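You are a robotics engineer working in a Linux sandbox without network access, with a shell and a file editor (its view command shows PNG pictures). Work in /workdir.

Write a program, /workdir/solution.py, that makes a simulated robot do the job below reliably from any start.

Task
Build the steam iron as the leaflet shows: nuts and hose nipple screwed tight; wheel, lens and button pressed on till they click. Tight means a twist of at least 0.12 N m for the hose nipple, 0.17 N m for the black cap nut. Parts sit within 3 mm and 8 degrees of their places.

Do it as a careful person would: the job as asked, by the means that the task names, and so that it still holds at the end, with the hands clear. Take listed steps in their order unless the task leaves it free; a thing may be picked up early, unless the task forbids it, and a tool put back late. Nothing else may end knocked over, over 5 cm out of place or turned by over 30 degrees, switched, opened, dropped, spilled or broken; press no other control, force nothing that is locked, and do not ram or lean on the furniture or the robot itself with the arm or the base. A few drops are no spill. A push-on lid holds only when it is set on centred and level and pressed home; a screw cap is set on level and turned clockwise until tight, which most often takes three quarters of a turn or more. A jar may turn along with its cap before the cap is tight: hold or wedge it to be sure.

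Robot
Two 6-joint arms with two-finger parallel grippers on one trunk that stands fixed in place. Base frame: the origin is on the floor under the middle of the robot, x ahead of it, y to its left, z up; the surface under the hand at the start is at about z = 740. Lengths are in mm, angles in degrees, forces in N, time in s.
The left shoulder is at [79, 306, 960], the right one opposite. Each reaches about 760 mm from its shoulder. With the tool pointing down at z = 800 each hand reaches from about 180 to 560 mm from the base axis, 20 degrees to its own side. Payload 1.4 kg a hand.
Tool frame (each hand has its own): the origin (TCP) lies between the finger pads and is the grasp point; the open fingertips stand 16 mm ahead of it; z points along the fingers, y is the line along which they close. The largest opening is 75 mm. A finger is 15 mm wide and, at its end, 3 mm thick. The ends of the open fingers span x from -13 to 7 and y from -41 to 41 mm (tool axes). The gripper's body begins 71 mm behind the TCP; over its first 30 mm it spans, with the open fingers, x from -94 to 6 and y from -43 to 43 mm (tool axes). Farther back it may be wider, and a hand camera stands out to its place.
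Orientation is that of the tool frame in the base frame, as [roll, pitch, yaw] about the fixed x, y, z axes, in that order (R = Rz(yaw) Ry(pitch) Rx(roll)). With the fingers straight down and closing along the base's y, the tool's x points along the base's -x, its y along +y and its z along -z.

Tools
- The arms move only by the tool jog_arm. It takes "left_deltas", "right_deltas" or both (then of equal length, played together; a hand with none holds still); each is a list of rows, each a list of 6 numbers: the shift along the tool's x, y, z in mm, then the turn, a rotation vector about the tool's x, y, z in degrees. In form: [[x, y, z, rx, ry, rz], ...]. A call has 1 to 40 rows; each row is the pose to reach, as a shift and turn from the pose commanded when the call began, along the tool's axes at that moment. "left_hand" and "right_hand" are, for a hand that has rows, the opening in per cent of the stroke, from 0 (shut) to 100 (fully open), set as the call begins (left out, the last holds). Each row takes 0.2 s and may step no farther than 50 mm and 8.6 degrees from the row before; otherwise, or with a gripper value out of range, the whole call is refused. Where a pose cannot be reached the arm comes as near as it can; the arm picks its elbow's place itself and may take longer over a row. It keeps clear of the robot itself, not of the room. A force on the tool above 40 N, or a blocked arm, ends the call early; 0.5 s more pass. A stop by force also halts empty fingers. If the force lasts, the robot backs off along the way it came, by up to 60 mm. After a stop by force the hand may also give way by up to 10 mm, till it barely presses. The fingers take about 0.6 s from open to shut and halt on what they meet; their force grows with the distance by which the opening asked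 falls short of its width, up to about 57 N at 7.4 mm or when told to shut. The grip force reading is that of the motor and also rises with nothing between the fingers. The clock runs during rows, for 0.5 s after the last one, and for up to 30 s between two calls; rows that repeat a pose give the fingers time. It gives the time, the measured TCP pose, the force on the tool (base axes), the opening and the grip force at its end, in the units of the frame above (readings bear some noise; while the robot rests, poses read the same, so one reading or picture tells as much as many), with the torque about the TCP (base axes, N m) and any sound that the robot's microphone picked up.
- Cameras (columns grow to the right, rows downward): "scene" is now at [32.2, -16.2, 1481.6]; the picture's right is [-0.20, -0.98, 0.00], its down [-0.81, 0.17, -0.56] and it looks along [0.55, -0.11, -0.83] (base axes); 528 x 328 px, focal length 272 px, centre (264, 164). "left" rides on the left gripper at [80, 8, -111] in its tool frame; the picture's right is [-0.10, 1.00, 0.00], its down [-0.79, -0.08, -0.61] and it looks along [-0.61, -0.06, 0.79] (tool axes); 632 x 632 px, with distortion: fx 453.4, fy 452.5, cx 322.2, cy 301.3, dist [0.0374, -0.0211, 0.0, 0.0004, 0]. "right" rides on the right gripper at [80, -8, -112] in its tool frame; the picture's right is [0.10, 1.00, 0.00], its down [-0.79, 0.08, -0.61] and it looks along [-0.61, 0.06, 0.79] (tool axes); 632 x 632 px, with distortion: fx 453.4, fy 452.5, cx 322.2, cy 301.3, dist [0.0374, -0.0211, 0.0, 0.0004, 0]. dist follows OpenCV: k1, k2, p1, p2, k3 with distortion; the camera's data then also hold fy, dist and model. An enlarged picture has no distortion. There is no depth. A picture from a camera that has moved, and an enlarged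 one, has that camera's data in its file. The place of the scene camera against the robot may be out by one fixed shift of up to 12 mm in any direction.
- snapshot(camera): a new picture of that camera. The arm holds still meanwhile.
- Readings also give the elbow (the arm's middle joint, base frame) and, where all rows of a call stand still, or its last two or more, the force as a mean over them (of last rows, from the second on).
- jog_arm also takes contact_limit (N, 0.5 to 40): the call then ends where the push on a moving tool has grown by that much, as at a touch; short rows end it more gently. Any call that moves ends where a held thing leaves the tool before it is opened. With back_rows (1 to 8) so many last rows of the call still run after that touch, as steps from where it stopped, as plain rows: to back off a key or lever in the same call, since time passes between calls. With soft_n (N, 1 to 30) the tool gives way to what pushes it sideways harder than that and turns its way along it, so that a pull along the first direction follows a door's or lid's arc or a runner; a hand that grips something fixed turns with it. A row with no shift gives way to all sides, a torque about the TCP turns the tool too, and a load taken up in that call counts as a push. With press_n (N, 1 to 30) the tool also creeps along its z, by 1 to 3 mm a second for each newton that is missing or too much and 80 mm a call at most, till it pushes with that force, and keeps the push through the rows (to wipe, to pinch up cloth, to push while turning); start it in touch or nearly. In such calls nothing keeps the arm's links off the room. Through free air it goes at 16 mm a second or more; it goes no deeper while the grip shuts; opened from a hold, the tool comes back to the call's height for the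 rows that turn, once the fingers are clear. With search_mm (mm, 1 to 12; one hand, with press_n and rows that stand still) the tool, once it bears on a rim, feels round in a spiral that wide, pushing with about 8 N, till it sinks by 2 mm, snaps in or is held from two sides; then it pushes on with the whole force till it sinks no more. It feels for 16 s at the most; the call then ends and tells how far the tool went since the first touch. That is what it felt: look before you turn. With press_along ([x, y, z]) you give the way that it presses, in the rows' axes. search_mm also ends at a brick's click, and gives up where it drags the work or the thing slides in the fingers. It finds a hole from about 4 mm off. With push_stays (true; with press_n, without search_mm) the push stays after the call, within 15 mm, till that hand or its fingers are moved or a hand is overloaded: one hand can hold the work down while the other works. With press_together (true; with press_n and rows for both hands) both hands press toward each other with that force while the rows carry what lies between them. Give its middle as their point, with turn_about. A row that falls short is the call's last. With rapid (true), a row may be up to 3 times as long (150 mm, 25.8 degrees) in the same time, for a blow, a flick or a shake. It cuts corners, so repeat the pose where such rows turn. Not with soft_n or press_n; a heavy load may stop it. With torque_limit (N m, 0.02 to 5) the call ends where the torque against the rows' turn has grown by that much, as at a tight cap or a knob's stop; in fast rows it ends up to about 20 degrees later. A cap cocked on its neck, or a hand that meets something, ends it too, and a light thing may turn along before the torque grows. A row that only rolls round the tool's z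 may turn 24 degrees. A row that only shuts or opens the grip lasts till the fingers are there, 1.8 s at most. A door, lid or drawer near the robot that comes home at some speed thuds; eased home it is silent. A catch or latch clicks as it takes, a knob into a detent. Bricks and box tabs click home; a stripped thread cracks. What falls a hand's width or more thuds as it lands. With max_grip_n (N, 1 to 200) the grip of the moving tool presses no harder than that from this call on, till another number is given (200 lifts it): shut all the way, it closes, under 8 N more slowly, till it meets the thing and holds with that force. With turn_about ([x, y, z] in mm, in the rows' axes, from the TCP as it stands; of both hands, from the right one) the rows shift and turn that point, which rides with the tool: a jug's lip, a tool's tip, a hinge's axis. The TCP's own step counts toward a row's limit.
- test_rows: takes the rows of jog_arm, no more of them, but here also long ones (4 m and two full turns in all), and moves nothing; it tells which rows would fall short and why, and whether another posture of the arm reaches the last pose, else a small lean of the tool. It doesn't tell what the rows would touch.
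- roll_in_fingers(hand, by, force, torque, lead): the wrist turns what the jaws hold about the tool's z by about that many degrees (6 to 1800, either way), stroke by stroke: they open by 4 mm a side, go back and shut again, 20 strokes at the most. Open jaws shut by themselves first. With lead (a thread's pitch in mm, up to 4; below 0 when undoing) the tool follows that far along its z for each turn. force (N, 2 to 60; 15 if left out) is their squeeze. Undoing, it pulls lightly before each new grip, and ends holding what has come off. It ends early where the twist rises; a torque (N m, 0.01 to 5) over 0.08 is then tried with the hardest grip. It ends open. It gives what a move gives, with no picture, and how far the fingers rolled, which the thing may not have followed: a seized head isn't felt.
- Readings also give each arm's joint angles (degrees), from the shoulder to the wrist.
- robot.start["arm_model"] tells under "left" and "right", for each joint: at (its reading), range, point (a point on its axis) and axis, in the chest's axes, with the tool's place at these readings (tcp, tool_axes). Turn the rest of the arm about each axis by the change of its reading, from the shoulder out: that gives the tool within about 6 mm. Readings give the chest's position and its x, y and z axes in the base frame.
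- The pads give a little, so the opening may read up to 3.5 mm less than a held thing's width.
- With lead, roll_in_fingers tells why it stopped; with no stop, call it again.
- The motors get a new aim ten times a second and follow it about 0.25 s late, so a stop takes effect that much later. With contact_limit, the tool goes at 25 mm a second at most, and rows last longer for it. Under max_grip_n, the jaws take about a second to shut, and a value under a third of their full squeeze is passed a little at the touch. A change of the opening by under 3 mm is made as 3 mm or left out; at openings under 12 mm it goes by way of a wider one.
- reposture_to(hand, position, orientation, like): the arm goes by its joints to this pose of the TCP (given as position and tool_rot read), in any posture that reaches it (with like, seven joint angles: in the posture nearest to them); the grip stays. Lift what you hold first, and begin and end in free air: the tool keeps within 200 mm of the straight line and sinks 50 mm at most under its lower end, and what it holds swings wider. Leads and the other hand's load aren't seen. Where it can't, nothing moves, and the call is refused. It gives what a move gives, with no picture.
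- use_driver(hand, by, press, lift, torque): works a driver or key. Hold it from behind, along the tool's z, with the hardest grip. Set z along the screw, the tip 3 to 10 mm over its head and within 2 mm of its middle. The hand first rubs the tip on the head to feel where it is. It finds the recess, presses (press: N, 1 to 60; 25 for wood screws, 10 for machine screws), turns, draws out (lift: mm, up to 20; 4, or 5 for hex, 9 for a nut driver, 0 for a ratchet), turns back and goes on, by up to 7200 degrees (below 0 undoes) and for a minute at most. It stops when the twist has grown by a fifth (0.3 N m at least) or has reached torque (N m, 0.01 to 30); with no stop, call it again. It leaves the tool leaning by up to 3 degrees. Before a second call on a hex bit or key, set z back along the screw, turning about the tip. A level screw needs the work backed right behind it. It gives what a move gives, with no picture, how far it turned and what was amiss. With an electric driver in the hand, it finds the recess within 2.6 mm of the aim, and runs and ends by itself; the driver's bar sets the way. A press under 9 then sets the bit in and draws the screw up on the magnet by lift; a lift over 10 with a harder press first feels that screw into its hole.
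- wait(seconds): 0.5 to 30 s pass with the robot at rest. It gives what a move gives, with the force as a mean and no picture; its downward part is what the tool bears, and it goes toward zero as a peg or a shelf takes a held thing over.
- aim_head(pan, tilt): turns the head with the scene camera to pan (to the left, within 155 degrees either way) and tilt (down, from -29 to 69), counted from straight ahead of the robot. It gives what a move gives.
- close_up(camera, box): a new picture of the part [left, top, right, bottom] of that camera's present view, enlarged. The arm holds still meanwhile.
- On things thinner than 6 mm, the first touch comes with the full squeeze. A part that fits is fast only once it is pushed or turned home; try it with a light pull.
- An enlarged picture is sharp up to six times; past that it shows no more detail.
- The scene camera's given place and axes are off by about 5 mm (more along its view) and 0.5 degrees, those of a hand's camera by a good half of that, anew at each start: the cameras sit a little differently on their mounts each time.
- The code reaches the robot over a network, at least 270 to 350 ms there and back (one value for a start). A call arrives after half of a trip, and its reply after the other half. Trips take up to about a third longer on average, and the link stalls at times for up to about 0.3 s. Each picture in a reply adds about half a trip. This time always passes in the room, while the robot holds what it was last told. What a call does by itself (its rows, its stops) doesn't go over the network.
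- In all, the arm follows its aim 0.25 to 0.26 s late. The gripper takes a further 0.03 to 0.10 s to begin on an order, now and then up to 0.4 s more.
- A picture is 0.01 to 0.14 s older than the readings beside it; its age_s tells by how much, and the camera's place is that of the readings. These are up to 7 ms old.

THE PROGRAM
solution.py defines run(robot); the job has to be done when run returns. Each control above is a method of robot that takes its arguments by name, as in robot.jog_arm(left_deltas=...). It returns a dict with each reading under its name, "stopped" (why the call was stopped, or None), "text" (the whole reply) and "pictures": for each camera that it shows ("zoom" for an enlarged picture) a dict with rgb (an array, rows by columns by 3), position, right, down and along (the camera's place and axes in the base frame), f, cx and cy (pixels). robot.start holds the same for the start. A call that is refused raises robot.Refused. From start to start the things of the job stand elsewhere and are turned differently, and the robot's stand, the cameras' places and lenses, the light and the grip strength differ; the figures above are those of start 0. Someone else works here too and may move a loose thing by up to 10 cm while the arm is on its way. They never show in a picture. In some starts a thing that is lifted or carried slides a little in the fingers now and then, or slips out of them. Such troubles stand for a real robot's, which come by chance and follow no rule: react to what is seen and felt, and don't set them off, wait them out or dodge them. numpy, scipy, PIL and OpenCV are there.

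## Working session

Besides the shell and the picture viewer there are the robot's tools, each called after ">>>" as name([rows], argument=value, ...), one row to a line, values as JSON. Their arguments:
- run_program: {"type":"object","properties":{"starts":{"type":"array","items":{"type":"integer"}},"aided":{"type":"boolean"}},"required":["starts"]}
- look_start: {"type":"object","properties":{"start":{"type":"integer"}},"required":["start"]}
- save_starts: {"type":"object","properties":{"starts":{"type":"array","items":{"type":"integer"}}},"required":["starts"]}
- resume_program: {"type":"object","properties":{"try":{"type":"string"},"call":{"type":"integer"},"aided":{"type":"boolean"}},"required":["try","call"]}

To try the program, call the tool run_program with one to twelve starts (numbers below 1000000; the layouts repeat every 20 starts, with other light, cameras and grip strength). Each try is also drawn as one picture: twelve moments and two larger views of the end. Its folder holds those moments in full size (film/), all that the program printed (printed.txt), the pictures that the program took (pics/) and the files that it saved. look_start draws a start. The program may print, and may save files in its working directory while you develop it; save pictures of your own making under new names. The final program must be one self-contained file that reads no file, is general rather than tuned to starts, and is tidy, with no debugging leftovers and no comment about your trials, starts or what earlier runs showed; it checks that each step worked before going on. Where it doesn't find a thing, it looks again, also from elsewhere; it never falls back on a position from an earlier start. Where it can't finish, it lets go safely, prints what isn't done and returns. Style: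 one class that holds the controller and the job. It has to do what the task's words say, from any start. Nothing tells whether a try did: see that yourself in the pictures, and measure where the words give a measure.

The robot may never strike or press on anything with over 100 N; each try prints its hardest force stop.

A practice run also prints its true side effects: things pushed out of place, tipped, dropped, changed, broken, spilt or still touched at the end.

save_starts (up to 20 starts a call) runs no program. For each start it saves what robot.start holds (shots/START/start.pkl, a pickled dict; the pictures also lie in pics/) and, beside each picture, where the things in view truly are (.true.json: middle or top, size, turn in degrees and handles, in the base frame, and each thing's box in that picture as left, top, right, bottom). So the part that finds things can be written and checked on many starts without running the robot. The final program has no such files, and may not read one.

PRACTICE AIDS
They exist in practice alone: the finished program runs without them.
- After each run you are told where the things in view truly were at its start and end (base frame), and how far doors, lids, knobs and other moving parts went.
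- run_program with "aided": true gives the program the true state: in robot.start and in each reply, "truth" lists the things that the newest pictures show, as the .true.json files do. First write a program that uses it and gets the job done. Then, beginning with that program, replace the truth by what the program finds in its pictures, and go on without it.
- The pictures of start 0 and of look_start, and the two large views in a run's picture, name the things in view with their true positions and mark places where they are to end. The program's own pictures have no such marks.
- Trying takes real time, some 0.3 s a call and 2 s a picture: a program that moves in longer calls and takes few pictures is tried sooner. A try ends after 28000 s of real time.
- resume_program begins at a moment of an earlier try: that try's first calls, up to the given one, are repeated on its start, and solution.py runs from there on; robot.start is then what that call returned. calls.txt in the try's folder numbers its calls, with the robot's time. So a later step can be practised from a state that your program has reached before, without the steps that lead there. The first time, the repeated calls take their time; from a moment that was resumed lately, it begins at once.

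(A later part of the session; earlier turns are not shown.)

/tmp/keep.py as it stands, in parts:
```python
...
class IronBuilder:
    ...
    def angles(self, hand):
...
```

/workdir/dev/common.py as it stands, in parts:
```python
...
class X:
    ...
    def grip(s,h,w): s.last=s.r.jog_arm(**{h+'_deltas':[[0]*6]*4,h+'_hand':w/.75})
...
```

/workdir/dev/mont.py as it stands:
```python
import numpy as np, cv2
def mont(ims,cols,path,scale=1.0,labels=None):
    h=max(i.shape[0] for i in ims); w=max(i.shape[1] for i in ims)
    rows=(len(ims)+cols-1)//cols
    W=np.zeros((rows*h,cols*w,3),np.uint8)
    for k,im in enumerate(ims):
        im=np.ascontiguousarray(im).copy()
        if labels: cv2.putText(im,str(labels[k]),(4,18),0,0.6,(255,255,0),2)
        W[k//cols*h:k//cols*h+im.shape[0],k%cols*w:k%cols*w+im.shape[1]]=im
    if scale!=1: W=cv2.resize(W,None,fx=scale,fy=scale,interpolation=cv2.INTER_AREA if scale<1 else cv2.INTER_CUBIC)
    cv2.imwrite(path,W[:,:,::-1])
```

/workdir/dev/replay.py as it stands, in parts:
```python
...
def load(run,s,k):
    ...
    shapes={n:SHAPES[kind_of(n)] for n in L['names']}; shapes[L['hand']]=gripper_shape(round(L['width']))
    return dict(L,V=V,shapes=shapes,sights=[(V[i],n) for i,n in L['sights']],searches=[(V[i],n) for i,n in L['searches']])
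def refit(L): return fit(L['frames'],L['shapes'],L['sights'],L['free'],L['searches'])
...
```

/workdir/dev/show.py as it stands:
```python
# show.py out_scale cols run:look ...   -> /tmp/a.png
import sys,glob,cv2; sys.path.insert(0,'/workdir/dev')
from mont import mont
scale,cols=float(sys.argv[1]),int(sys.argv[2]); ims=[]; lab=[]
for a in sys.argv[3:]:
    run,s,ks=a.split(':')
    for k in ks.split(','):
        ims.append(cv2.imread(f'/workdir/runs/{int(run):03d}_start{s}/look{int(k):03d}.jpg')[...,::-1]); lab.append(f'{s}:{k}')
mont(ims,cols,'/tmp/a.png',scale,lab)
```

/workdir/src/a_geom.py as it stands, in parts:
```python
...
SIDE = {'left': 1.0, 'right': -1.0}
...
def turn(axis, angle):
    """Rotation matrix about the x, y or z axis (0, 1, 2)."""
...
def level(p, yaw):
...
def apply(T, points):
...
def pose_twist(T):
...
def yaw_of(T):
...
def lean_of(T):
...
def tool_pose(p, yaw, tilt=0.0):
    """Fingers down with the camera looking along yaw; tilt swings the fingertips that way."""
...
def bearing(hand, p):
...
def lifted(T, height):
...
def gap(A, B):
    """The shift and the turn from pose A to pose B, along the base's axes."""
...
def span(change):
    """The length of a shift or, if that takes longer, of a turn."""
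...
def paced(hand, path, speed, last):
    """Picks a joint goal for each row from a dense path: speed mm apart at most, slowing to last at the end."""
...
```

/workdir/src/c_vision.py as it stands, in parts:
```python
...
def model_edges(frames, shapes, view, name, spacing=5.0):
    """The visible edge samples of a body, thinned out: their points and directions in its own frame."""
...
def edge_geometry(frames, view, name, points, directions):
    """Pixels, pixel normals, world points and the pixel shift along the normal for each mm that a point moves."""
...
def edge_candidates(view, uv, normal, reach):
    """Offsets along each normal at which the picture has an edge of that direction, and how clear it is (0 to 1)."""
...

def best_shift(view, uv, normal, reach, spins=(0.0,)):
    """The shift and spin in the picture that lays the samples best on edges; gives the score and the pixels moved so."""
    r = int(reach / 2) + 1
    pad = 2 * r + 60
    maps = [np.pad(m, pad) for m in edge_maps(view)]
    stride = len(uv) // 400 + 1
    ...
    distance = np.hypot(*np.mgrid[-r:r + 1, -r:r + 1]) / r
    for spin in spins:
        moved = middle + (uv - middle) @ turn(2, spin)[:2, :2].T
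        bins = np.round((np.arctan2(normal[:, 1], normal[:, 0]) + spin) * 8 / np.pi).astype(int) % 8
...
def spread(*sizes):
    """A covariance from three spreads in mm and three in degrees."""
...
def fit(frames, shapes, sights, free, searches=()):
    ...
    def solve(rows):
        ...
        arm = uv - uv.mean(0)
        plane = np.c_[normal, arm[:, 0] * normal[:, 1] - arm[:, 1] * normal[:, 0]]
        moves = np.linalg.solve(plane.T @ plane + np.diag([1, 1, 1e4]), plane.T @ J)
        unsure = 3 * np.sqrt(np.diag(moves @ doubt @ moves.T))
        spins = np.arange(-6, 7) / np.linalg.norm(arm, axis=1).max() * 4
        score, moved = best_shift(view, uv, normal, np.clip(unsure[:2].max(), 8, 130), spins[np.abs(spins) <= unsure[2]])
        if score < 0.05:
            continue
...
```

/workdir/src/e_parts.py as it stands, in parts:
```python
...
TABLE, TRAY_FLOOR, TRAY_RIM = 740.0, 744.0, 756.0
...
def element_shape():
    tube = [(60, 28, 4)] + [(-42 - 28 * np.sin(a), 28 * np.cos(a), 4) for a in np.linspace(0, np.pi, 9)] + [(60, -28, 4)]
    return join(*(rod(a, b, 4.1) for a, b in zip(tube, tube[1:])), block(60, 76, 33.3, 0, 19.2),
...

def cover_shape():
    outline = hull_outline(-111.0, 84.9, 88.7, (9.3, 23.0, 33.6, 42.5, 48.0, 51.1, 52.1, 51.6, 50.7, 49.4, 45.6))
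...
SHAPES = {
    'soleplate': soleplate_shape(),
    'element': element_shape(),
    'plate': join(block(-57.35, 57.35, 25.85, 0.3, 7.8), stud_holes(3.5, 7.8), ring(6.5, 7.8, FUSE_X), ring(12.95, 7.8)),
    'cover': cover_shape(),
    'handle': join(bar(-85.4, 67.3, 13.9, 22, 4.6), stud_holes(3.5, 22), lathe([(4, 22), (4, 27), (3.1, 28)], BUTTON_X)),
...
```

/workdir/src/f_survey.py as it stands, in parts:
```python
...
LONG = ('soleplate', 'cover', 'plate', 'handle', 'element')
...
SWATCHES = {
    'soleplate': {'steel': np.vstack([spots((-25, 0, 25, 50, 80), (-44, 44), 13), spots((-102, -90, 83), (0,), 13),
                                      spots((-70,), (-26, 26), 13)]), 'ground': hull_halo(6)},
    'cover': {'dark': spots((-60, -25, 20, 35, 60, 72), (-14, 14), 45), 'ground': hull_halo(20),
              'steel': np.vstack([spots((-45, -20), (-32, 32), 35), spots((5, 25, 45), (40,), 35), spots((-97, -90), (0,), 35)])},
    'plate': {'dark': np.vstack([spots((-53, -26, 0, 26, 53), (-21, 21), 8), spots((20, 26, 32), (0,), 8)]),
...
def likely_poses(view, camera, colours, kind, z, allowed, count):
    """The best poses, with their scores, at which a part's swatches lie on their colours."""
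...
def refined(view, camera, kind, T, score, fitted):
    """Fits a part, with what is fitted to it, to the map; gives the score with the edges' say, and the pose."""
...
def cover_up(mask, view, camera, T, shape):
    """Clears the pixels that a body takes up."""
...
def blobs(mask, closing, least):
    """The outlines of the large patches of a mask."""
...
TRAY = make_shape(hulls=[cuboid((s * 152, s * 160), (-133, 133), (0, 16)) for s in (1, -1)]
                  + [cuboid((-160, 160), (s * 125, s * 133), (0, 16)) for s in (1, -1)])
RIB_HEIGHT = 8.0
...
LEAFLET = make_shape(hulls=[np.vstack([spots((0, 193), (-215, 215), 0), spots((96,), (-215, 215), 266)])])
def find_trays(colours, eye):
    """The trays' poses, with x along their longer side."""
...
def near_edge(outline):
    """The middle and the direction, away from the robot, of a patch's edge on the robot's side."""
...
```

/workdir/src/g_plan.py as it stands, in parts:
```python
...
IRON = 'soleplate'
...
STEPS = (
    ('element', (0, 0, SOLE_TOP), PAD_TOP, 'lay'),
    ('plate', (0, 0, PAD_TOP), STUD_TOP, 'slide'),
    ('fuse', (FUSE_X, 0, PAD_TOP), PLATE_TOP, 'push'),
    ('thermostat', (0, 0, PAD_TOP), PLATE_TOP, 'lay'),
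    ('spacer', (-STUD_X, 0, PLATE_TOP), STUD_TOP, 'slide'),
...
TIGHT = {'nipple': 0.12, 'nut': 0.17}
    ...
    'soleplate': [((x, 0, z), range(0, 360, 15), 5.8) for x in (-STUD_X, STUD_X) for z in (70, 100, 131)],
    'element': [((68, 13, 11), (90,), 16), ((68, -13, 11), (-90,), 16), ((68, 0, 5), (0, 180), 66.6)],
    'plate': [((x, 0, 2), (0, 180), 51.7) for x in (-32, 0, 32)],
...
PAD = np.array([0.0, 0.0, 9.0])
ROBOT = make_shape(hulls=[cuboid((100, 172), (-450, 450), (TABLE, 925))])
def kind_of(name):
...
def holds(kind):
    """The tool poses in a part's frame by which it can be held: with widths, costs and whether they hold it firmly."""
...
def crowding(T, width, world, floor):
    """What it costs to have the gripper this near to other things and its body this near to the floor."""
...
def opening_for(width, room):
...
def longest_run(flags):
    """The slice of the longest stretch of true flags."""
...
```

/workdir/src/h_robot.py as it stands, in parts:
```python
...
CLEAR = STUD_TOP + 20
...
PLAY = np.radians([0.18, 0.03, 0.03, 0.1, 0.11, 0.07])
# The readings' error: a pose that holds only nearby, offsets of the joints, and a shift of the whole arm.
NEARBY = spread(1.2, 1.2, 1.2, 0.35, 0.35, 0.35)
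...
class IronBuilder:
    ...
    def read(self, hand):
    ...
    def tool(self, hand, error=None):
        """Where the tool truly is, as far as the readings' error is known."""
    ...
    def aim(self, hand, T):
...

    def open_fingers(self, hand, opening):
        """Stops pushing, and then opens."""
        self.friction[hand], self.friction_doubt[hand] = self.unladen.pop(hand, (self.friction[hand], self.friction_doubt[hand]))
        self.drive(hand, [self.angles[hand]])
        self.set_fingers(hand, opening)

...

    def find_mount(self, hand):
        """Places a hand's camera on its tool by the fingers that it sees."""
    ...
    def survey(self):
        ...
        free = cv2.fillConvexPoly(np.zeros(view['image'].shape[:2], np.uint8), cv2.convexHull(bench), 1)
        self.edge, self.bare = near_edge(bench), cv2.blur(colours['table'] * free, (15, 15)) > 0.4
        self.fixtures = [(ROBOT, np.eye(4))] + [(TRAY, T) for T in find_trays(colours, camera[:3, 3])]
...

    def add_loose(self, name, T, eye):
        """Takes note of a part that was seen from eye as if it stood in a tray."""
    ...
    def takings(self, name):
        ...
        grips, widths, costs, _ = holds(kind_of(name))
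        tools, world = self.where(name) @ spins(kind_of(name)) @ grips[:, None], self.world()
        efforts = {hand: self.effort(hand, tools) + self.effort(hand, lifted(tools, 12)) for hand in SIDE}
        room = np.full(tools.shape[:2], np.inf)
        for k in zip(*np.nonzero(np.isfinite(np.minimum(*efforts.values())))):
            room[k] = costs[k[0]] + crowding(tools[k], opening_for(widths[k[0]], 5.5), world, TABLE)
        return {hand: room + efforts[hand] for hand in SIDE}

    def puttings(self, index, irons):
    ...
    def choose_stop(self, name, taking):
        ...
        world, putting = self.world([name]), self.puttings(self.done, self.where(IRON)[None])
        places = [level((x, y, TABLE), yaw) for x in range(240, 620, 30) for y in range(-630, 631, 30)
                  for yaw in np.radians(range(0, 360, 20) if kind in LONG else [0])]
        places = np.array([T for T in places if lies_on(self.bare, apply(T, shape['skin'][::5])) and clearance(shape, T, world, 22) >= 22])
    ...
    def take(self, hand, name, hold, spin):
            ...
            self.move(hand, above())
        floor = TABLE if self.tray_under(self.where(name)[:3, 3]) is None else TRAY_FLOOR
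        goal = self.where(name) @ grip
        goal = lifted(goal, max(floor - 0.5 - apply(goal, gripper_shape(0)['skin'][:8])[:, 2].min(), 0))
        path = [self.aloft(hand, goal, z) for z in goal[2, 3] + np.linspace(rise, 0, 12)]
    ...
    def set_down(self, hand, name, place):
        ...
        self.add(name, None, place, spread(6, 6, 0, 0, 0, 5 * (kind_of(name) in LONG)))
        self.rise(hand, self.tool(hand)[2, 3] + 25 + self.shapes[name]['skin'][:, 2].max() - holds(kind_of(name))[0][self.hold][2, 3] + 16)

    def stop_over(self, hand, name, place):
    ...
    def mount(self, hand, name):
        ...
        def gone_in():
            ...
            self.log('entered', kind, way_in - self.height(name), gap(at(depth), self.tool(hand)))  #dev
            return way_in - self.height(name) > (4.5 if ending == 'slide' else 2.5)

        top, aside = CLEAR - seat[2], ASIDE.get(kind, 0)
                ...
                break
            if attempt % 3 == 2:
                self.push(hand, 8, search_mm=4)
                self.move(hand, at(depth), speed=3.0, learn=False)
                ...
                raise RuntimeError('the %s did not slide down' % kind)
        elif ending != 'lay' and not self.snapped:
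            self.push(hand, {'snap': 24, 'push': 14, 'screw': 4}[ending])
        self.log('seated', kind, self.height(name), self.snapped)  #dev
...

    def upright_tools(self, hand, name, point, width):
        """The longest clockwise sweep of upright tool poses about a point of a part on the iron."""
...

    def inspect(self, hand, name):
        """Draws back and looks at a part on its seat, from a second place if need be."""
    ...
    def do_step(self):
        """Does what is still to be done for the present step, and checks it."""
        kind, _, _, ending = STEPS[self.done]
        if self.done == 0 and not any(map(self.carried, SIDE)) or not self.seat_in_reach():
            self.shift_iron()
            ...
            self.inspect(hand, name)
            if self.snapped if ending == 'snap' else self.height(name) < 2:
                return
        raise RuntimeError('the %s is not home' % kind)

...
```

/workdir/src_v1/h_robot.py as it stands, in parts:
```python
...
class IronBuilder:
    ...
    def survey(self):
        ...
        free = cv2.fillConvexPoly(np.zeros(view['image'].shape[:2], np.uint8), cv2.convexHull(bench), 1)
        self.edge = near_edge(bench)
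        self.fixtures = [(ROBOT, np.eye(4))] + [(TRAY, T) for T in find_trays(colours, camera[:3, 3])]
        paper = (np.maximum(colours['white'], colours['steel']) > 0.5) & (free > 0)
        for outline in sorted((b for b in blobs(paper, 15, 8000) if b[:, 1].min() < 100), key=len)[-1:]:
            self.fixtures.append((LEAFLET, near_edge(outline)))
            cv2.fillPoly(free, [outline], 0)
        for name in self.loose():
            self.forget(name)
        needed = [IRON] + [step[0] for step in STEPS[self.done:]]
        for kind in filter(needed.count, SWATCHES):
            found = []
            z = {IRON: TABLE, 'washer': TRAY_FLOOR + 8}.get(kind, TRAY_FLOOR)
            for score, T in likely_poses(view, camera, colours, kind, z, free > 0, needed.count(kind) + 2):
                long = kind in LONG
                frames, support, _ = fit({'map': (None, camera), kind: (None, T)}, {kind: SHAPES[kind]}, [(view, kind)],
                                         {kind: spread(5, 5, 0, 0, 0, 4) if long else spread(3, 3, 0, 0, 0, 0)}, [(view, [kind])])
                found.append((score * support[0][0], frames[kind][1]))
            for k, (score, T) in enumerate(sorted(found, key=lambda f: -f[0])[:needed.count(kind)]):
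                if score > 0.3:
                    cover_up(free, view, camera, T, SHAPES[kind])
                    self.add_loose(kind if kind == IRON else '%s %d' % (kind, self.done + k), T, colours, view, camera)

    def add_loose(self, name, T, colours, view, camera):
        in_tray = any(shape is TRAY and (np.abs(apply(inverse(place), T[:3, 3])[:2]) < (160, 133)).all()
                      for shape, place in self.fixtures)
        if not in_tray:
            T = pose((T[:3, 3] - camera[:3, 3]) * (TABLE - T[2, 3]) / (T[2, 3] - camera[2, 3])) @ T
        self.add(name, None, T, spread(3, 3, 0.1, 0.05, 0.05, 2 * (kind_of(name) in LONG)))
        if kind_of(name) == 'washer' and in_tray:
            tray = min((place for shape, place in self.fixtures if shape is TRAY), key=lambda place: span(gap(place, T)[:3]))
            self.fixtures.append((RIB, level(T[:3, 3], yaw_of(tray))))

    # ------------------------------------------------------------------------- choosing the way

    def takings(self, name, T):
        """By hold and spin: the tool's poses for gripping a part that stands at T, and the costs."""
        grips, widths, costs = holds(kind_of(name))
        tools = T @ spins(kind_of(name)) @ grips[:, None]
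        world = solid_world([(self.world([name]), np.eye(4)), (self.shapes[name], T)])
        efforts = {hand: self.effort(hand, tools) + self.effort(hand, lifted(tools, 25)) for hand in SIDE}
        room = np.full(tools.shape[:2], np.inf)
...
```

```bash
cd /workdir && grep -h -B1 -A6 'first touch' runs/015_start{1,10,4}/log.txt | grep -E 'first touch|entered' | cut -c1-140; grep -h -E 'check (fuse|elem)' runs/015_start*/log.txt | cut -c1-80; python3 - <<'E'
import pickle
s=pickle.load(open('/workdir/shots/0/start.pkl','rb'))
for j in (s['arm_model']['left']['joints'] if 'joints' in s['arm_model']['left'] else s['arm_model']['left'].items()): print(j)
E
for s in 1 9 14 17 10; do grep -E '  truth' runs/015_start$s/log.txt | grep -o 'fuse [^|]*' | tail -1; done
```

```text
 319.5 c176 entered fuse 1.17 [ 0.43 -0.42  8.83  0.11 -0.04  0.13]
 339.2 c177    text jog_arm the left tool went since the first touch: [0.3, -0.3, -4.6]
 342.2 c182 entered fuse 5.88 [ 0.6  -0.13  4.12  0.19 -0.3  -0.21]
1114.0 c551 entered post 1.74 [-0.65 -1.92 10.25  0.81  0.25 -0.77]
1138.7 c552    text jog_arm the right tool went since the first touch: [0.6, 0.4, -0.1]
1145.7 c557 entered post 13.20 [-0.4   0.84 -1.21 -1.28 -0.97  0.1 ]
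 266.3 c158 entered fuse 0.84 [ 0.49  0.16  9.16  0.08 -0.21  0.22]
 286.1 c159    text jog_arm the left tool went since the first touch: [0.3, 0.2, -4.1]
 288.6 c164 entered fuse 5.59 [0.86 0.47 4.41 0.23 0.13 0.41]
 397.1 c215 entered fuse 1.70 [-0.09 -0.06  8.29  0.17 -0.32  0.08]
 417.2 c216    text jog_arm the left tool went since the first touch: [-0.2, 0.2, -3.4]
 420.6 c221 entered fuse 5.71 [ 0.47  0.26  4.29  0.2  -0.89  0.15]
 856.6 c466 entered wheel 0.95 [ 0.17  0.26  8.3   0.36 -0.66  0.07]
 877.9 c467    text jog_arm the left tool went since the first touch: [-0.1, -0.4, 0.0]
 881.1 c472 entered wheel 0.47 [-0.28  1.52  8.76  0.07 -0.68 -0.3 ]
1043.0 c570 entered wheel -0.07 [-0.02 -0.08  9.3   0.45 -0.32  0.16]
1063.9 c571    text jog_arm the left tool went since the first touch: [0.8, -0.3, -0.3]
1067.1 c576 entered wheel -1.31 [ 1.29  0.49 10.44 -1.29  0.39  0.57]
 189.6 c100 check element 0 -3.10 [-1.22  0.3 ] False
 354.3 c190 check fuse 2 1.74 [0.35 0.99] False
 133.6 c78 check element 0 -1.10 [-0.74  3.03] False
 300.0 c172 check fuse 2 1.14 [-0.51  0.93] False
 241.8 c135 check element 0 -2.54 [-0.27  0.75] False
 347.8 c196 check fuse 2 1.40 [-1.07 -0.67] False
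 139.1 c78 check element 0 -2.79 [-0.85  0.37] False
 380.3 c217 check fuse 2 1.59 [0.66 0.73] False
 219.9 c109 check element 0 -2.07 [-0.22  2.2 ] False
 432.6 c229 check fuse 2 1.97 [-0.18  1.29] False
 264.4 c129 check element 0 -2.32 [-0.71  0.33] False
 110.0 c58 check element 0 -2.81 [-0.03  0.45] False
 227.7 c127 check fuse 2 1.07 [-0.62  0.84] False
('at', [-18.91, 7.27, 0.0, 101.85, 71.98, 90.74, -18.31])
('range', [[-148.0, 173.0], [-88.0, 118.0], [0.0, 0.0], [2.0, 175.0], [-88.0, 88.0], [2.0, 178.0], [-118.0, 118.0]])
('point', [[60.0, 300.0, -40.9], [78.9, 306.5, 0.0], [78.9, 306.5, 0.0], [110.5, 317.3, 261.9], [348.1, 398.7, 238.3], [384.1, 411.0, 163.6], [346.0, 398.5, 129.0]])
('axis', [[0.0, 0.0, -1.0], [-0.3241, 0.946, 0.0], [0.0, 0.0, 0.0], [-0.3241, 0.946, 0.0], [-0.3241, 0.946, 0.0], [0.9458, 0.3241, -0.0193], [0.0224, -0.006, 0.9997]])
('slides', [False, False, False, False, False, False, False])
('tcp', [299.0, 398.8, -0.9])
('tool_axes', [[-0.9997, -0.0105, 0.0224], [-0.0103, 0.9999, 0.0062], [-0.0224, 0.006, -0.9997]])
fuse [-12.7   0.2] z[24.0, 46.0] t1 y-126.0 
fuse [-14.1  -0.2] z[23.0, 44.0] t1 y-136.0 
fuse [-14.8  -1. ] z[23.0, 44.0] t1 y-142.0 
fuse [-13.    1.2] z[23.0, 44.0] t1 y-82.0 
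fuse [-13.8   1.7] z[23.0, 45.0] t0 y-157.0 
```

```bash
cd /workdir/dev && cat lib.py | head -30; for s in 1 9 14 17 10 8 4; do grep -B1 'check element' ../runs/015_start$s/log.txt | head -1 | awk -v s=$s '{printf "%s:%s ", s,$4}'; done; cd ..; python3 dev/show.py 0.66 1 15:8:17
```

```text
import sys,glob,pickle,json,time
sys.path.insert(0,'/workdir/dev')
for f in sorted(glob.glob('/workdir/src/[a-g]_*.py')): exec(compile(open(f).read(),f,'exec'),globals())
from mont import mont
np.set_printoptions(precision=2,suppress=True,linewidth=200)
def cam_pose(p):
    U,_,V=np.linalg.svd(np.c_[p['right'],p['down'],p['along']]); return pose(p['position'],U@V)
def read_pose(r,h): return pose(r[h+'_position'],Rotation.from_euler('xyz',r[h+'_tool_rot'],degrees=True).as_matrix())
def undist(p):
    if 'dist' not in p: return p
    K=np.array([[p['f'],0,p['cx']-.5],[0,p['fy'],p['cy']-.5],[0,0,1]]); q=dict(p); q['rgb']=cv2.undistort(p['rgb'],K,np.array(p['dist'])); del q['dist']; return q
def draw(frames,shapes,view,names,gamma=.7,spacing=5):
    im=(255*(np.clip(view['image'],0,255)/255)**gamma).astype('u1')
    for n in names:
        e=model_edges(frames,shapes,view,n,spacing)
        if not len(e[0]): continue
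        uv,nr,_,_=edge_geometry(frames,view,n,*e); o,c=edge_candidates(view,uv,nr,3); ok=((np.abs(o)<1.5)*c).max(1)>0.05
        for (u,v),k in zip(uv,ok): cv2.circle(im,(int(round(u*16)),int(round(v*16))),14,(0,255,0) if k else (255,0,255),-1,cv2.LINE_AA,4)
    return im
1:13 9:8 14:16 17:10 10:10 8:17 4:14 
```

View /tmp/a.png

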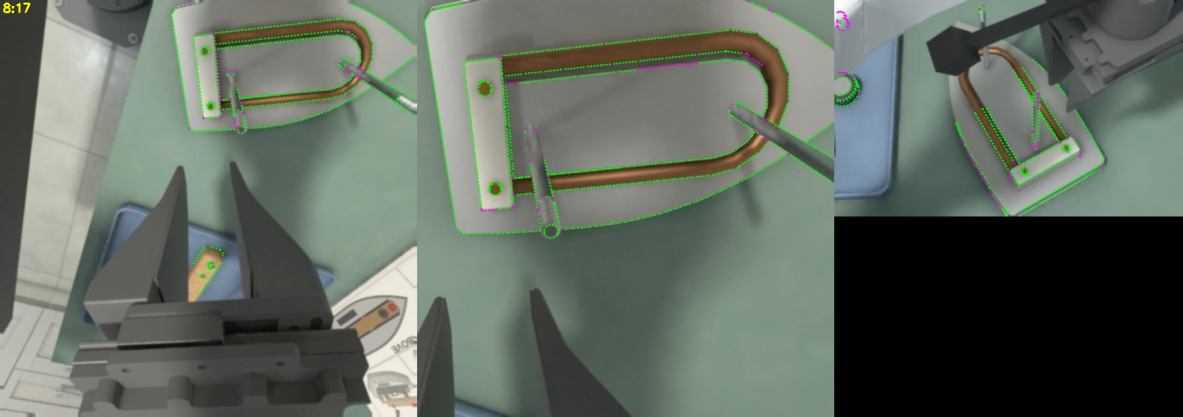

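```bash
cd /workdir/dev && cat > cal_elem.py <<'E'
import sys; sys.argv=['x']
from replay import *
Ls=[load(15,s,k) for s,k in ((1,13),(9,8),(14,16),(17,10),(10,10),(8,17),(4,14))]
def shape(p):
    w,c,r,zt,x0,x1,hw,h,ty,th=p
    tube=[(x0,w,zt)]+[(c-w*np.sin(a),w*np.cos(a),zt) for a in np.linspace(0,np.pi,9)]+[(x0,-w,zt)]
    return join(*(rod(a,b,r) for a,b in zip(tube,tube[1:])),block(x0,x1,hw,0,h),*(lathe([(2.9,h),(2.9,th)],(x0+x1)/2,y) for y in (-ty,ty)))
p=np.array([28,-42,4.1,4,60,76,33.3,19.2,22.3,22.]); E='element 0'
for L in Ls:
    fr=dict(L['fitted']); T=fr[E][1]; fr[E]=(IRON,level((T[0,3],T[1,3],14),yaw_of(T))); L['frames']=fr
    L['sights']=[(v,n) for v,n in L['sights'] if n in (E,IRON)]
    L['free']={k:v for k,v in L['free'].items() if k in (L['hand'],'head',IRON)}; L['free'][E]=spread(2,2,0,0,0,2); L['searches']=[]
def refit_all(p):
    for L in Ls:
        L['shapes'][E]=shape(p); L['frames']=refit(L)[0]
def score(p):
    sh=shape(p); tot=n=0
    for L in Ls:
        L['shapes'][E]=sh
        for v,name in L['sights']:
            if name==E:
                e=model_edges(L['frames'],L['shapes'],v,E,2.0)
                if len(e[0]):
                    uv,nr,_,lev=edge_geometry(L['frames'],v,E,*e); o,c=edge_candidates(v,uv,nr,5)
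                    tot+=(c*np.exp(-.5*(o/np.hypot(.8,.25*np.linalg.norm(lev,axis=1))[:,None])**2)).max(1).sum(); n+=len(uv)
    return tot/n
for it in range(5):
    refit_all(p); best=score(p)
    for k in range(len(p)):
        for d in (.6,-.6,.25,-.25,.1,-.1):
            q=p.copy(); q[k]+=d; s=score(q)
            if s>best: best,p=s,q
    print(it,round(best,4),p,flush=True)
refit_all(p)
for L in Ls:
    L['free'][E]=spread(2,2,3,1,1,2); print(pose_twist(refit(L)[0][E][1]))
E
time python3 cal_elem.py
```

```text
0 0.6028 [ 27.75 -41.05   4.     3.85  60.1   75.85  33.05  18.95  22.15  21.05]
1 0.6286 [ 27.75 -40.7    4.     3.85  60.    75.75  32.95  18.8   22.15  21.3 ]
2 0.6286 [ 27.75 -40.55   4.     3.85  60.    75.75  32.95  18.8   22.05  21.15]
3 0.6296 [ 27.75 -40.45   4.     3.85  60.    75.75  33.05  18.65  22.05  21.25]
4 0.63 [ 27.75 -40.45   4.     3.85  60.    75.75  33.05  18.65  22.05  21.1 ]
[-1.23 -0.2  13.36 -0.   -0.   -0.  ]
[-0.11 -0.26 13.97  0.    0.    0.  ]
[-0.35  0.12 13.82 -0.01 -0.   -0.  ]
[-0.85  0.66 11.2   0.   -0.01  0.  ]
[-1.25  3.14 16.49  0.08  0.01 -0.01]
[-0.8  -0.28 13.98 -0.   -0.   -0.  ]
[-0.7   2.07 14.13  0.04 -0.01 -0.  ]
real	1m31.006s
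user	1m30.992s
sys	0m0.172s
```

```bash
cd /workdir && for s in 14 4 10; do grep -A1 -E 'check (element|plate)' runs/015_start$s/log.txt | grep truth | cut -c1-170;  grep -E 'entered elem' runs/015_start$s/log.txt; done; python3 dev/show.py 0.66 1 15:14:16
```

```text
 241.8 c135    truth [350.0, 58.0, 811.0] -136.00 element [13.4 -0.5] z[12.0, 37.0] t0 y-136.0
 301.3 c168    truth [350.0, 58.0, 811.0] -136.00 element [13.4 -0.5] z[12.0, 37.0] t0 y-136.0 | plate [11.3 -1.2] z[23.0, 31.0] t0 y-136.0
 234.1 c129 entered element 5.17 [ 0.86 -0.14  5.99 -0.34  0.1   0.02]
 219.9 c109    truth [345.0, 39.0, 811.0] -135.00 element [12.7  0. ] z[12.0, 37.0] t0 y-134.0
 274.7 c137    truth [345.0, 39.0, 811.0] -135.00 element [12.7  0. ] z[12.0, 37.0] t0 y-134.0 | plate [12.7  0. ] z[23.0, 31.0] t0 y-135.0
 212.3 c103 entered element 9.13 [ 0.3  -0.1   1.54 -0.04 -0.28  0.91]
 133.6 c78    truth [400.0, 87.0, 811.0] -152.00 element [13.  1.] z[12.0, 37.0] t0 y-152.0
 180.2 c103    truth [400.0, 87.0, 811.0] -152.00 element [13.  1.] z[12.0, 37.0] t0 y-152.0 | plate [12.5  0.1] z[23.0, 31.0] t0 y-152.0
 126.4 c72 entered element 10.22 [ 0.56 -1.73  1.25 -0.68  1.03  0.27]
```

View /tmp/a.png

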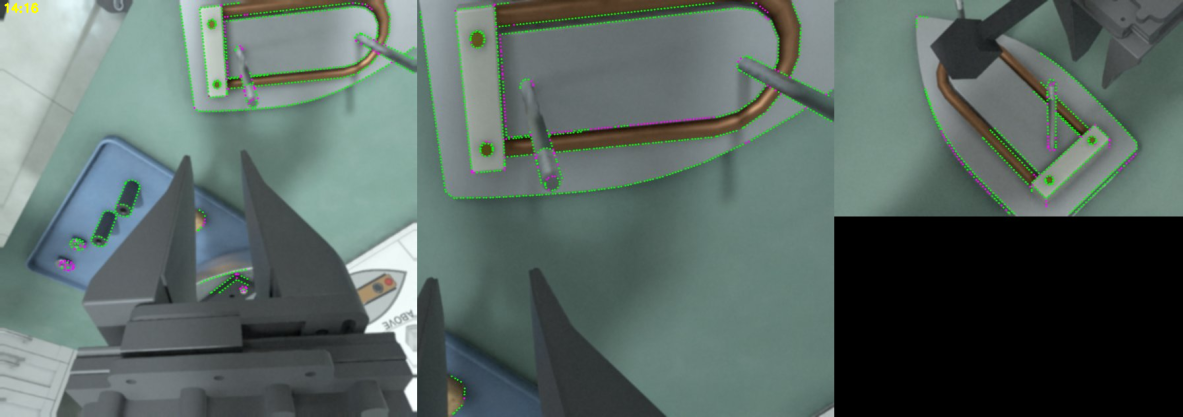

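```bash
cd /workdir && cp -r src src_v2 && python3 - <<'E'
import re
def sub(f,a,b,n=1):
    s=open(f).read(); assert s.count(a)>=1,(f,a); assert n==0 or s.count(a)==n,(f,a,s.count(a)); open(f,'w').write(s.replace(a,b))
E_='src/e_parts.py'; G='src/g_plan.py'; H='src/h_robot.py'; C='src/c_vision.py'; F='src/f_survey.py'
s=open(E_).read(); a=s.index("    tube = [(60, 28, 4)]"); b=s.index("def cover_shape")
open(E_,'w').write(s[:a]+'''    bend = [(-40.5 - 27.75 * np.sin(a), 27.75 * np.cos(a), 3.9) for a in np.linspace(0, np.pi, 9)]
    tube = [(60, 27.75, 3.9), *bend, (60, -27.75, 3.9)]
    return join(*(rod(a, b, 4.0) for a, b in zip(tube, tube[1:])), block(60, 75.8, 33, 0, 18.7),
                *(lathe([(2.9, 18.7), (2.9, 21.1)], 68, y) for y in (-22, 22)))


'''+s[b:])
sub(G,"[((68, 13, 11), (90,), 16), ((68, -13, 11), (-90,), 16), ((68, 0, 5), (0, 180), 66.6)]","[((68, 21, 11), (90,), 15.8), ((68, -21, 11), (-90,), 15.8), ((68, 0, 5), (0, 180), 66)]")

# scale search
sub(C,'''def best_shift(view, uv, normal, reach, spins=(0.0,)):
    """The shift and spin in the picture that lays the samples best on edges; gives the score and the pixels moved so."""''','''def best_shift(view, uv, normal, reach, spins, growths):
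    """Shifts, spins and scales the samples till they lie best on edges; gives the score and the pixels moved so."""''')
sub(C,"    pad = 2 * r + 60\n","    pad = 2 * r + 90\n")
sub(C,'''    for spin in spins:
        moved = middle + (uv - middle) @ turn(2, spin)[:2, :2].T''','''    for spin, growth in itertools.product(spins, growths):
        moved = middle + (1 + growth) * (uv - middle) @ turn(2, spin)[:2, :2].T''')
sub(C,'''        plane = np.c_[normal, arm[:, 0] * normal[:, 1] - arm[:, 1] * normal[:, 0]]
        moves = np.linalg.solve(plane.T @ plane + np.diag([1, 1, 1e4]), plane.T @ J)
        unsure = 3 * np.sqrt(np.diag(moves @ doubt @ moves.T))
        spins = np.arange(-6, 7) / np.linalg.norm(arm, axis=1).max() * 4
        score, moved = best_shift(view, uv, normal, np.clip(unsure[:2].max(), 8, 130), spins[np.abs(spins) <= unsure[2]])
''','''        plane = np.c_[normal, arm[:, 0] * normal[:, 1] - arm[:, 1] * normal[:, 0], (arm * normal).sum(1)]
        moves = np.linalg.solve(plane.T @ plane + np.diag([1, 1, 1e4, 1e4]), plane.T @ J)
        unsure = 3 * np.sqrt(np.diag(moves @ doubt @ moves.T))
        steps = np.arange(-6, 7) / np.linalg.norm(arm, axis=1).max() * 4
        score, moved = best_shift(view, uv, normal, np.clip(unsure[:2].max(), 8, 130),
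                                  steps[np.abs(steps) <= unsure[2]], steps[np.abs(steps) <= min(0.8 * unsure[3], 0.15)])
''')

# closed-width clearance
sub(H,'''        tools, world = self.where(name) @ spins(kind_of(name)) @ grips[:, None], self.world()
''','''        tools, world, fixtures = self.where(name) @ spins(kind_of(name)) @ grips[:, None], self.world(), self.world(self.shapes)
''')
sub(H,'''            room[k] = costs[k[0]] + crowding(tools[k], opening_for(widths[k[0]], 5.5), world, TABLE)
''','''            room[k] = costs[k[0]] + crowding(tools[k], opening_for(widths[k[0]], 5.5), world, TABLE)
            room[k] += crowding(tools[k], widths[k[0]], fixtures, TABLE) if np.isfinite(room[k]) else 0
''')

# survey
s=open(H).read(); a=s.index("        self.edge, self.bare = near_edge(bench)"); b=s.index("    def add_loose")
open(H,'w').write(s[:a]+'''        self.edge = near_edge(bench)
        self.fixtures = [(ROBOT, np.eye(4))] + [(TRAY, T) for T in find_trays(colours, camera[:3, 3])]
        paper = (np.maximum(colours['white'], colours['steel']) > 0.5) & (free > 0)
        for outline in sorted((b for b in blobs(paper, 15, 8000) if b[:, 1].min() < 100), key=len)[-1:]:
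            self.fixtures.append((LEAFLET, near_edge(outline)))
            cv2.fillPoly(free, [outline], 0)
        for name in self.loose():
            self.forget(name)
        top = free.copy()
        self.find_iron(view, camera, colours, free)
        for kind in SWATCHES:
            names = ['%s %d' % (kind, k) for k, step in enumerate(STEPS) if step[0] == kind]
            names = [name for name in names if name not in self.shapes]
            z = TRAY_FLOOR + RIB_HEIGHT * (kind == 'washer')
            guesses = likely_poses(view, camera, colours, kind, z, free > 0, len(names) + 2) if names else []
            found = sorted((refined(view, camera, kind, T, score, {}) for score, T in guesses), key=lambda found: -found[0])
            self.log('survey', kind, [(round(float(score), 2), T[:2, 3].round().tolist()) for score, T in found]) if names else 0  #dev
            for name, (score, T) in zip(names, found):
                if score > 0.3:
                    cover_up(free, view, camera, T, SHAPES[kind])
                    self.add_loose(name, T, camera[:3, 3])
        self.bare = cv2.blur(np.where(free, colours['ground'], 1) * top, (15, 15)) > 0.4

    def find_iron(self, view, camera, colours, free):
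        """Finds the iron by the large parts that it bears, or near where it stood last."""
        fitted = {name: self.frames[name][1] for name in self.assembly() if name != IRON}
        marks = {kind_of(name): T for name, T in fitted.items() if kind_of(name) in ('cover', 'handle')} or {IRON: np.eye(4)}
        guesses = [(0.6, self.where(IRON))] if fitted else []
        for kind, place in marks.items():
            found = likely_poses(view, camera, colours, kind, TABLE + place[2, 3], free > 0, 4)
            guesses += [(0.6 if fitted else score, lifted(T, -place[2, 3])) for score, T in found]
        found = [refined(view, camera, IRON, T, score, fitted) for score, T in guesses]
        self.log('survey iron', [(round(float(score), 2), T[:2, 3].round().tolist(), round(np.degrees(yaw_of(T)))) for score, T in found])  #dev
        score, T = max(found, key=lambda found: found[0], default=(0, None))
        if score < 0.25:
            raise RuntimeError('the iron was not found')
        self.add(IRON, None, T, spread(3, 3, 0.1, 0.05, 0.05, 2))
        for name in self.assembly():
            cover_up(free, view, camera, self.where(name), self.shapes[name])

'''+s[b:])

sub(H,'''        places = [level((x, y, TABLE), yaw) for x in range(240, 620, 30) for y in range(-630, 631, 30)
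''','''        places = [level((x, y, self.floor((x, y, 0))), yaw) for x in range(240, 620, 30) for y in range(-630, 631, 30)
''')
sub(H,'''    def find_mount(self, hand):''','''    def floor(self, point):
        return TABLE if self.tray_under(point) is None else TRAY_FLOOR

    def find_mount(self, hand):''')
sub(H,'''        floor = TABLE if self.tray_under(self.where(name)[:3, 3]) is None else TRAY_FLOOR
        goal = self.where(name) @ grip
''','''        goal, floor = self.where(name) @ grip, self.floor(self.where(name)[:3, 3])
''')
sub(H,'''        self.rise(hand, self.tool(hand)[2, 3] + 25 + self.shapes[name]['skin'][:, 2].max() - holds(kind_of(name))[0][self.hold][2, 3] + 16)
''','''        self.rise(hand, place[2, 3] + self.shapes[name]['skin'][:, 2].max() + 40)
''')

# entry
sub(H,'''            return way_in - self.height(name) > (4.5 if ending == 'slide' else 2.5)
''','''            if way_in - self.height(name) > (4.5 if ending == 'slide' else 2.5):
                return True
            self.relax(hand)
            return self.snapped
''')
sub(H,'''            if attempt % 3 == 2:
                self.push''','''            if attempt % 3 == 2 or ending == 'push':
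                self.push''')
sub(H,'''        elif ending != 'lay' and not self.snapped:
            self.push(hand, {'snap': 24, 'push': 14, 'screw': 4}[ending])''','''        elif ending != 'lay':
            self.push(hand, {'snap': 10 if self.snapped else 24, 'push': 16, 'screw': 4}[ending])''')
sub(H,'''    def open_fingers(self, hand, opening):
        """Stops pushing, and then opens."""
        self.friction[hand], self.friction_doubt[hand] = self.unladen.pop(hand, (self.friction[hand], self.friction_doubt[hand]))
        self.drive(hand, [self.angles[hand]])
''','''    def relax(self, hand):
        """Stops pushing."""
        self.drive(hand, [self.angles[hand]])

    def open_fingers(self, hand, opening):
        self.friction[hand], self.friction_doubt[hand] = self.unladen.pop(hand, (self.friction[hand], self.friction_doubt[hand]))
        self.relax(hand)
''')

s=open(H).read(); a=s.index("    def upright_tools"); b=s.index("    def inspect")
open(H,'w').write(s[:a]+'''    def sweep(self, hand, name, point, width):
        """The longest clockwise run of yaws at which an upright tool fits about a point of a part on the iron."""
        centre, world = apply(self.where(name), point), self.world([name])
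        yaws = bearing(hand, centre) + np.radians(np.arange(120, -121, -7.5))
        tools = np.array([tool_pose(centre, yaw) for yaw in yaws])
        return yaws[longest_run([effort < 2.5 and effort + crowding(T, width, world, TABLE) < 3.5
                                 for T, effort in zip(tools, self.effort(hand, tools))])]

    def come_to(self, name, point, width):
        """Brings the fingers of the hand that can turn most about a point of a part there; gives it and its yaws."""
        sweeps = {hand: self.sweep(hand, name, point, width) for hand in SIDE}
        hand = max(SIDE, key=lambda hand: len(sweeps[hand]) * (1 if hand in self.parked else 1.4))
        if not len(sweeps[hand]):
            raise RuntimeError('the %s cannot be reached on the iron' % kind_of(name))

        def goal(height):
            T = tool_pose(apply(self.where(name), point), np.median(sweeps[hand]))
            return self.aloft(hand, T, T[2, 3] + height)

        if np.linalg.norm(gap(self.tool(hand), goal(0))[:3]) > 6 or lean_of(self.tool(hand)) < np.radians(175):
            self.travel(hand, goal(TABLE + CLEAR + 25 - goal(0)[2, 3]), width)
            for height in (25, 0):
                self.find(hand, [IRON])
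                self.move(hand, goal(height), speed=14.0)
                self.settle(hand, goal(height), 1.2, PAD)
        return hand, sweeps[hand]

    def tighten(self, name):
        """Turns a part clockwise till it resists with more than the twist that is asked, also in a new grip."""
        kind = kind_of(name)
        point, width = holds(kind)[0][0][:3, 3], holds(kind)[1][0]
        hand, yaws = self.come_to(name, point, opening_for(width, 4))
        if len(yaws) < 5:
            raise RuntimeError('there is no room to turn the %s' % kind)

        def tools():
            return np.array([tool_pose(apply(self.where(name), point), yaw) for yaw in yaws])

        squeeze, resisted = 5.5, False
        for _ in range(450 // len(yaws)):
            here = np.argmin([span(gap(self.tool(hand), T)) for T in tools()])
            back = paced(hand, self.aim(hand, [self.tool(hand), *tools()[here::-1]]), 46.0, 3.0)
            self.drive(hand, [self.angles[hand]] * 4 + back, opening_for(width, 4))
            self.doubts[IRON] = self.doubts[IRON] + spread(1, 1, 0, 0, 0, 1)
            self.doubts[name] = self.doubts[name] + spread(0, 0, 0.6, 0, 0, 0)
            self.find(hand, [IRON, name])
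            self.settle(hand, tools()[0], 1.2, PAD)
            self.set_fingers(hand, width - squeeze)
            goals, twists = self.aim(hand, lifted(tools(), -2)), []
            for stage in np.split(goals, range(4, len(goals) - 2, 6)):
                reply = self.drive(hand, list(stage), learn=False)
                if reply['stopped'] or self.width(hand) < width - 3:
                    raise RuntimeError('the fingers lost the %s' % kind)
                twists.append(reply[hand + '_ft_torque'][2] - WRIST_DRAG)
                if twists[-1] > TIGHT[kind]:
                    break
            self.log('stroke', kind, 7.5 * len(yaws), 'h', self.height(name), np.array(twists) + WRIST_DRAG, 'lag', np.degrees(stage[-1] - self.angles[hand])[5], 'w', self.width(hand), reply[hand + '_gripper_force'])  #dev
            if resisted and twists[0] > TIGHT[kind]:
                self.open_fingers(hand, opening_for(width, 4))
                return hand
            resisted = twists[-1] > TIGHT[kind]
            if np.median(twists) > 0.03:
                squeeze = 9.0
        raise RuntimeError('the %s did not get tight' % kind)

    def tamp(self, name):
        """Presses on a part with the tips of the shut fingers."""
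        point = (24 * (kind_of(name) in LONG), 0, self.shapes[name]['skin'][:, 2].max() + 20)
        hand, _ = self.come_to(name, point, 0)
        self.push(hand, 30 if STEPS[self.done][3] == 'snap' else 15)
        return hand

'''+s[b:])
sub(H,'''            if self.snapped if ending == 'snap' else self.height(name) < 2:
                return
''','''            if self.height(name) < 3.5 and (self.snapped or ending != 'snap'):
                T = self.frames[name][1]
                place = level(seat + np.r_[(T[:2, 3] - seat[:2]).clip(-1.5, 1.5), 0], yaw_of(T))
                return self.add(name, IRON, place, spread(0.7, 0.7, 0.3, 0.1, 0.1, 0.5 * (kind in LONG)))
''')
sub(H,"        kind, _, _, ending = STEPS[self.done]\n        if self.done == 0","        kind, seat, _, ending = STEPS[self.done]\n        if self.done == 0")
sub(H,"# The readings' error:","# The most that friction in the wrist adds to the reading of a twist, in N m.\nWRIST_DRAG = 0.17\n# The readings' error:")
E
./mk.sh && python3 dev/offline.py 0 6 13 15
```

```text
1932 solution.py
0 19 edge 314.0 [ 512. -137.] -157.0 -> [369. -60.] -90.0 t 2.8 11.5
    elem:infL0[stop 18.3 ('left', np.int64(4)) [600.   0.] 4s] plat:2.9L-13 fuse:1.1L13 ther:4.9L-44 spac:0.6L13 spac:2.8L13 cove:infL0[stop 10.1 ('right', np.int64(26)) [ 510. -180.] 3s] whee:0.5L-13 lens:0.8L0 nipp:0.1R0 post:0.0R0 post:0.0R0 hand:0.4R0 wash:1.5R0 wash:1.2R0 nut:0.2L0 nut:1.6R-24 butt:0.8L0
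13 19 edge 315.0 [494.  38.] 5.0 -> [370. -20.] -75.0 t 2.4 8.2
    elem:infL0[stop 13.5 ('left', np.int64(3)) [480.  60.] 4s] plat:2.9L-13 fuse:0.8L0 ther:9.6L-55[stop 11.8 ('left', np.int64(15)) [540. 390.] 0s] spac:1.4L13 spac:0.8L13 cove:infL0[stop 11.8 ('right', np.int64(55)) [ 510. -480.] 3s] whee:0.5L-13 lens:0.8L0 nipp:0.5R-13 post:0.4R-13 post:0.0R0 hand:0.1R0 wash:1.7R-13 wash:1.3R0 nut:0.1L0 nut:0.6L13 butt:1.4L-13
15 19 edge 190.0 [361. -35.] -65.0 -> [325. -20.] -60.0 t 2.4 10.2
    elem:infL0[stop 11.0 ('left', np.int64(2)) [360. 120.] 5s] plat:2.9L-13 fuse:0.7L0 ther:0.4L13 spac:1.4L13 spac:0.9L13 cove:2.2R-13 whee:0.5L-13 lens:1.2L13 nipp:0.3R0 post:0.0R0 post:0.0R0 hand:0.0R0 wash:1.7R13 wash:1.6R13 nut:0.5L0 nut:0.7L13 butt:1.4L-13
6 19 edge 373.0 [ 585. -109.] -138.0 -> [428. -80.] -90.0 t 2.2 10.2
    elem:infL0[stop 20.2 ('left', np.int64(5)) [600.  30.] 3s] plat:5.5L-35 fuse:7.1L-50 ther:infL0[stop inf ()  0s] spac:2.6L13 spac:4.7L-35 cove:infL0[stop inf ()  2s] whee:1.8L-24 lens:1.4L-13 nipp:2.5R13 post:0.4R-13 post:0.0R0 hand:1.6R0 wash:1.7R-13 wash:1.2R0 nut:1.3L13 nut:3.2L-35 butt:1.5L-13
```

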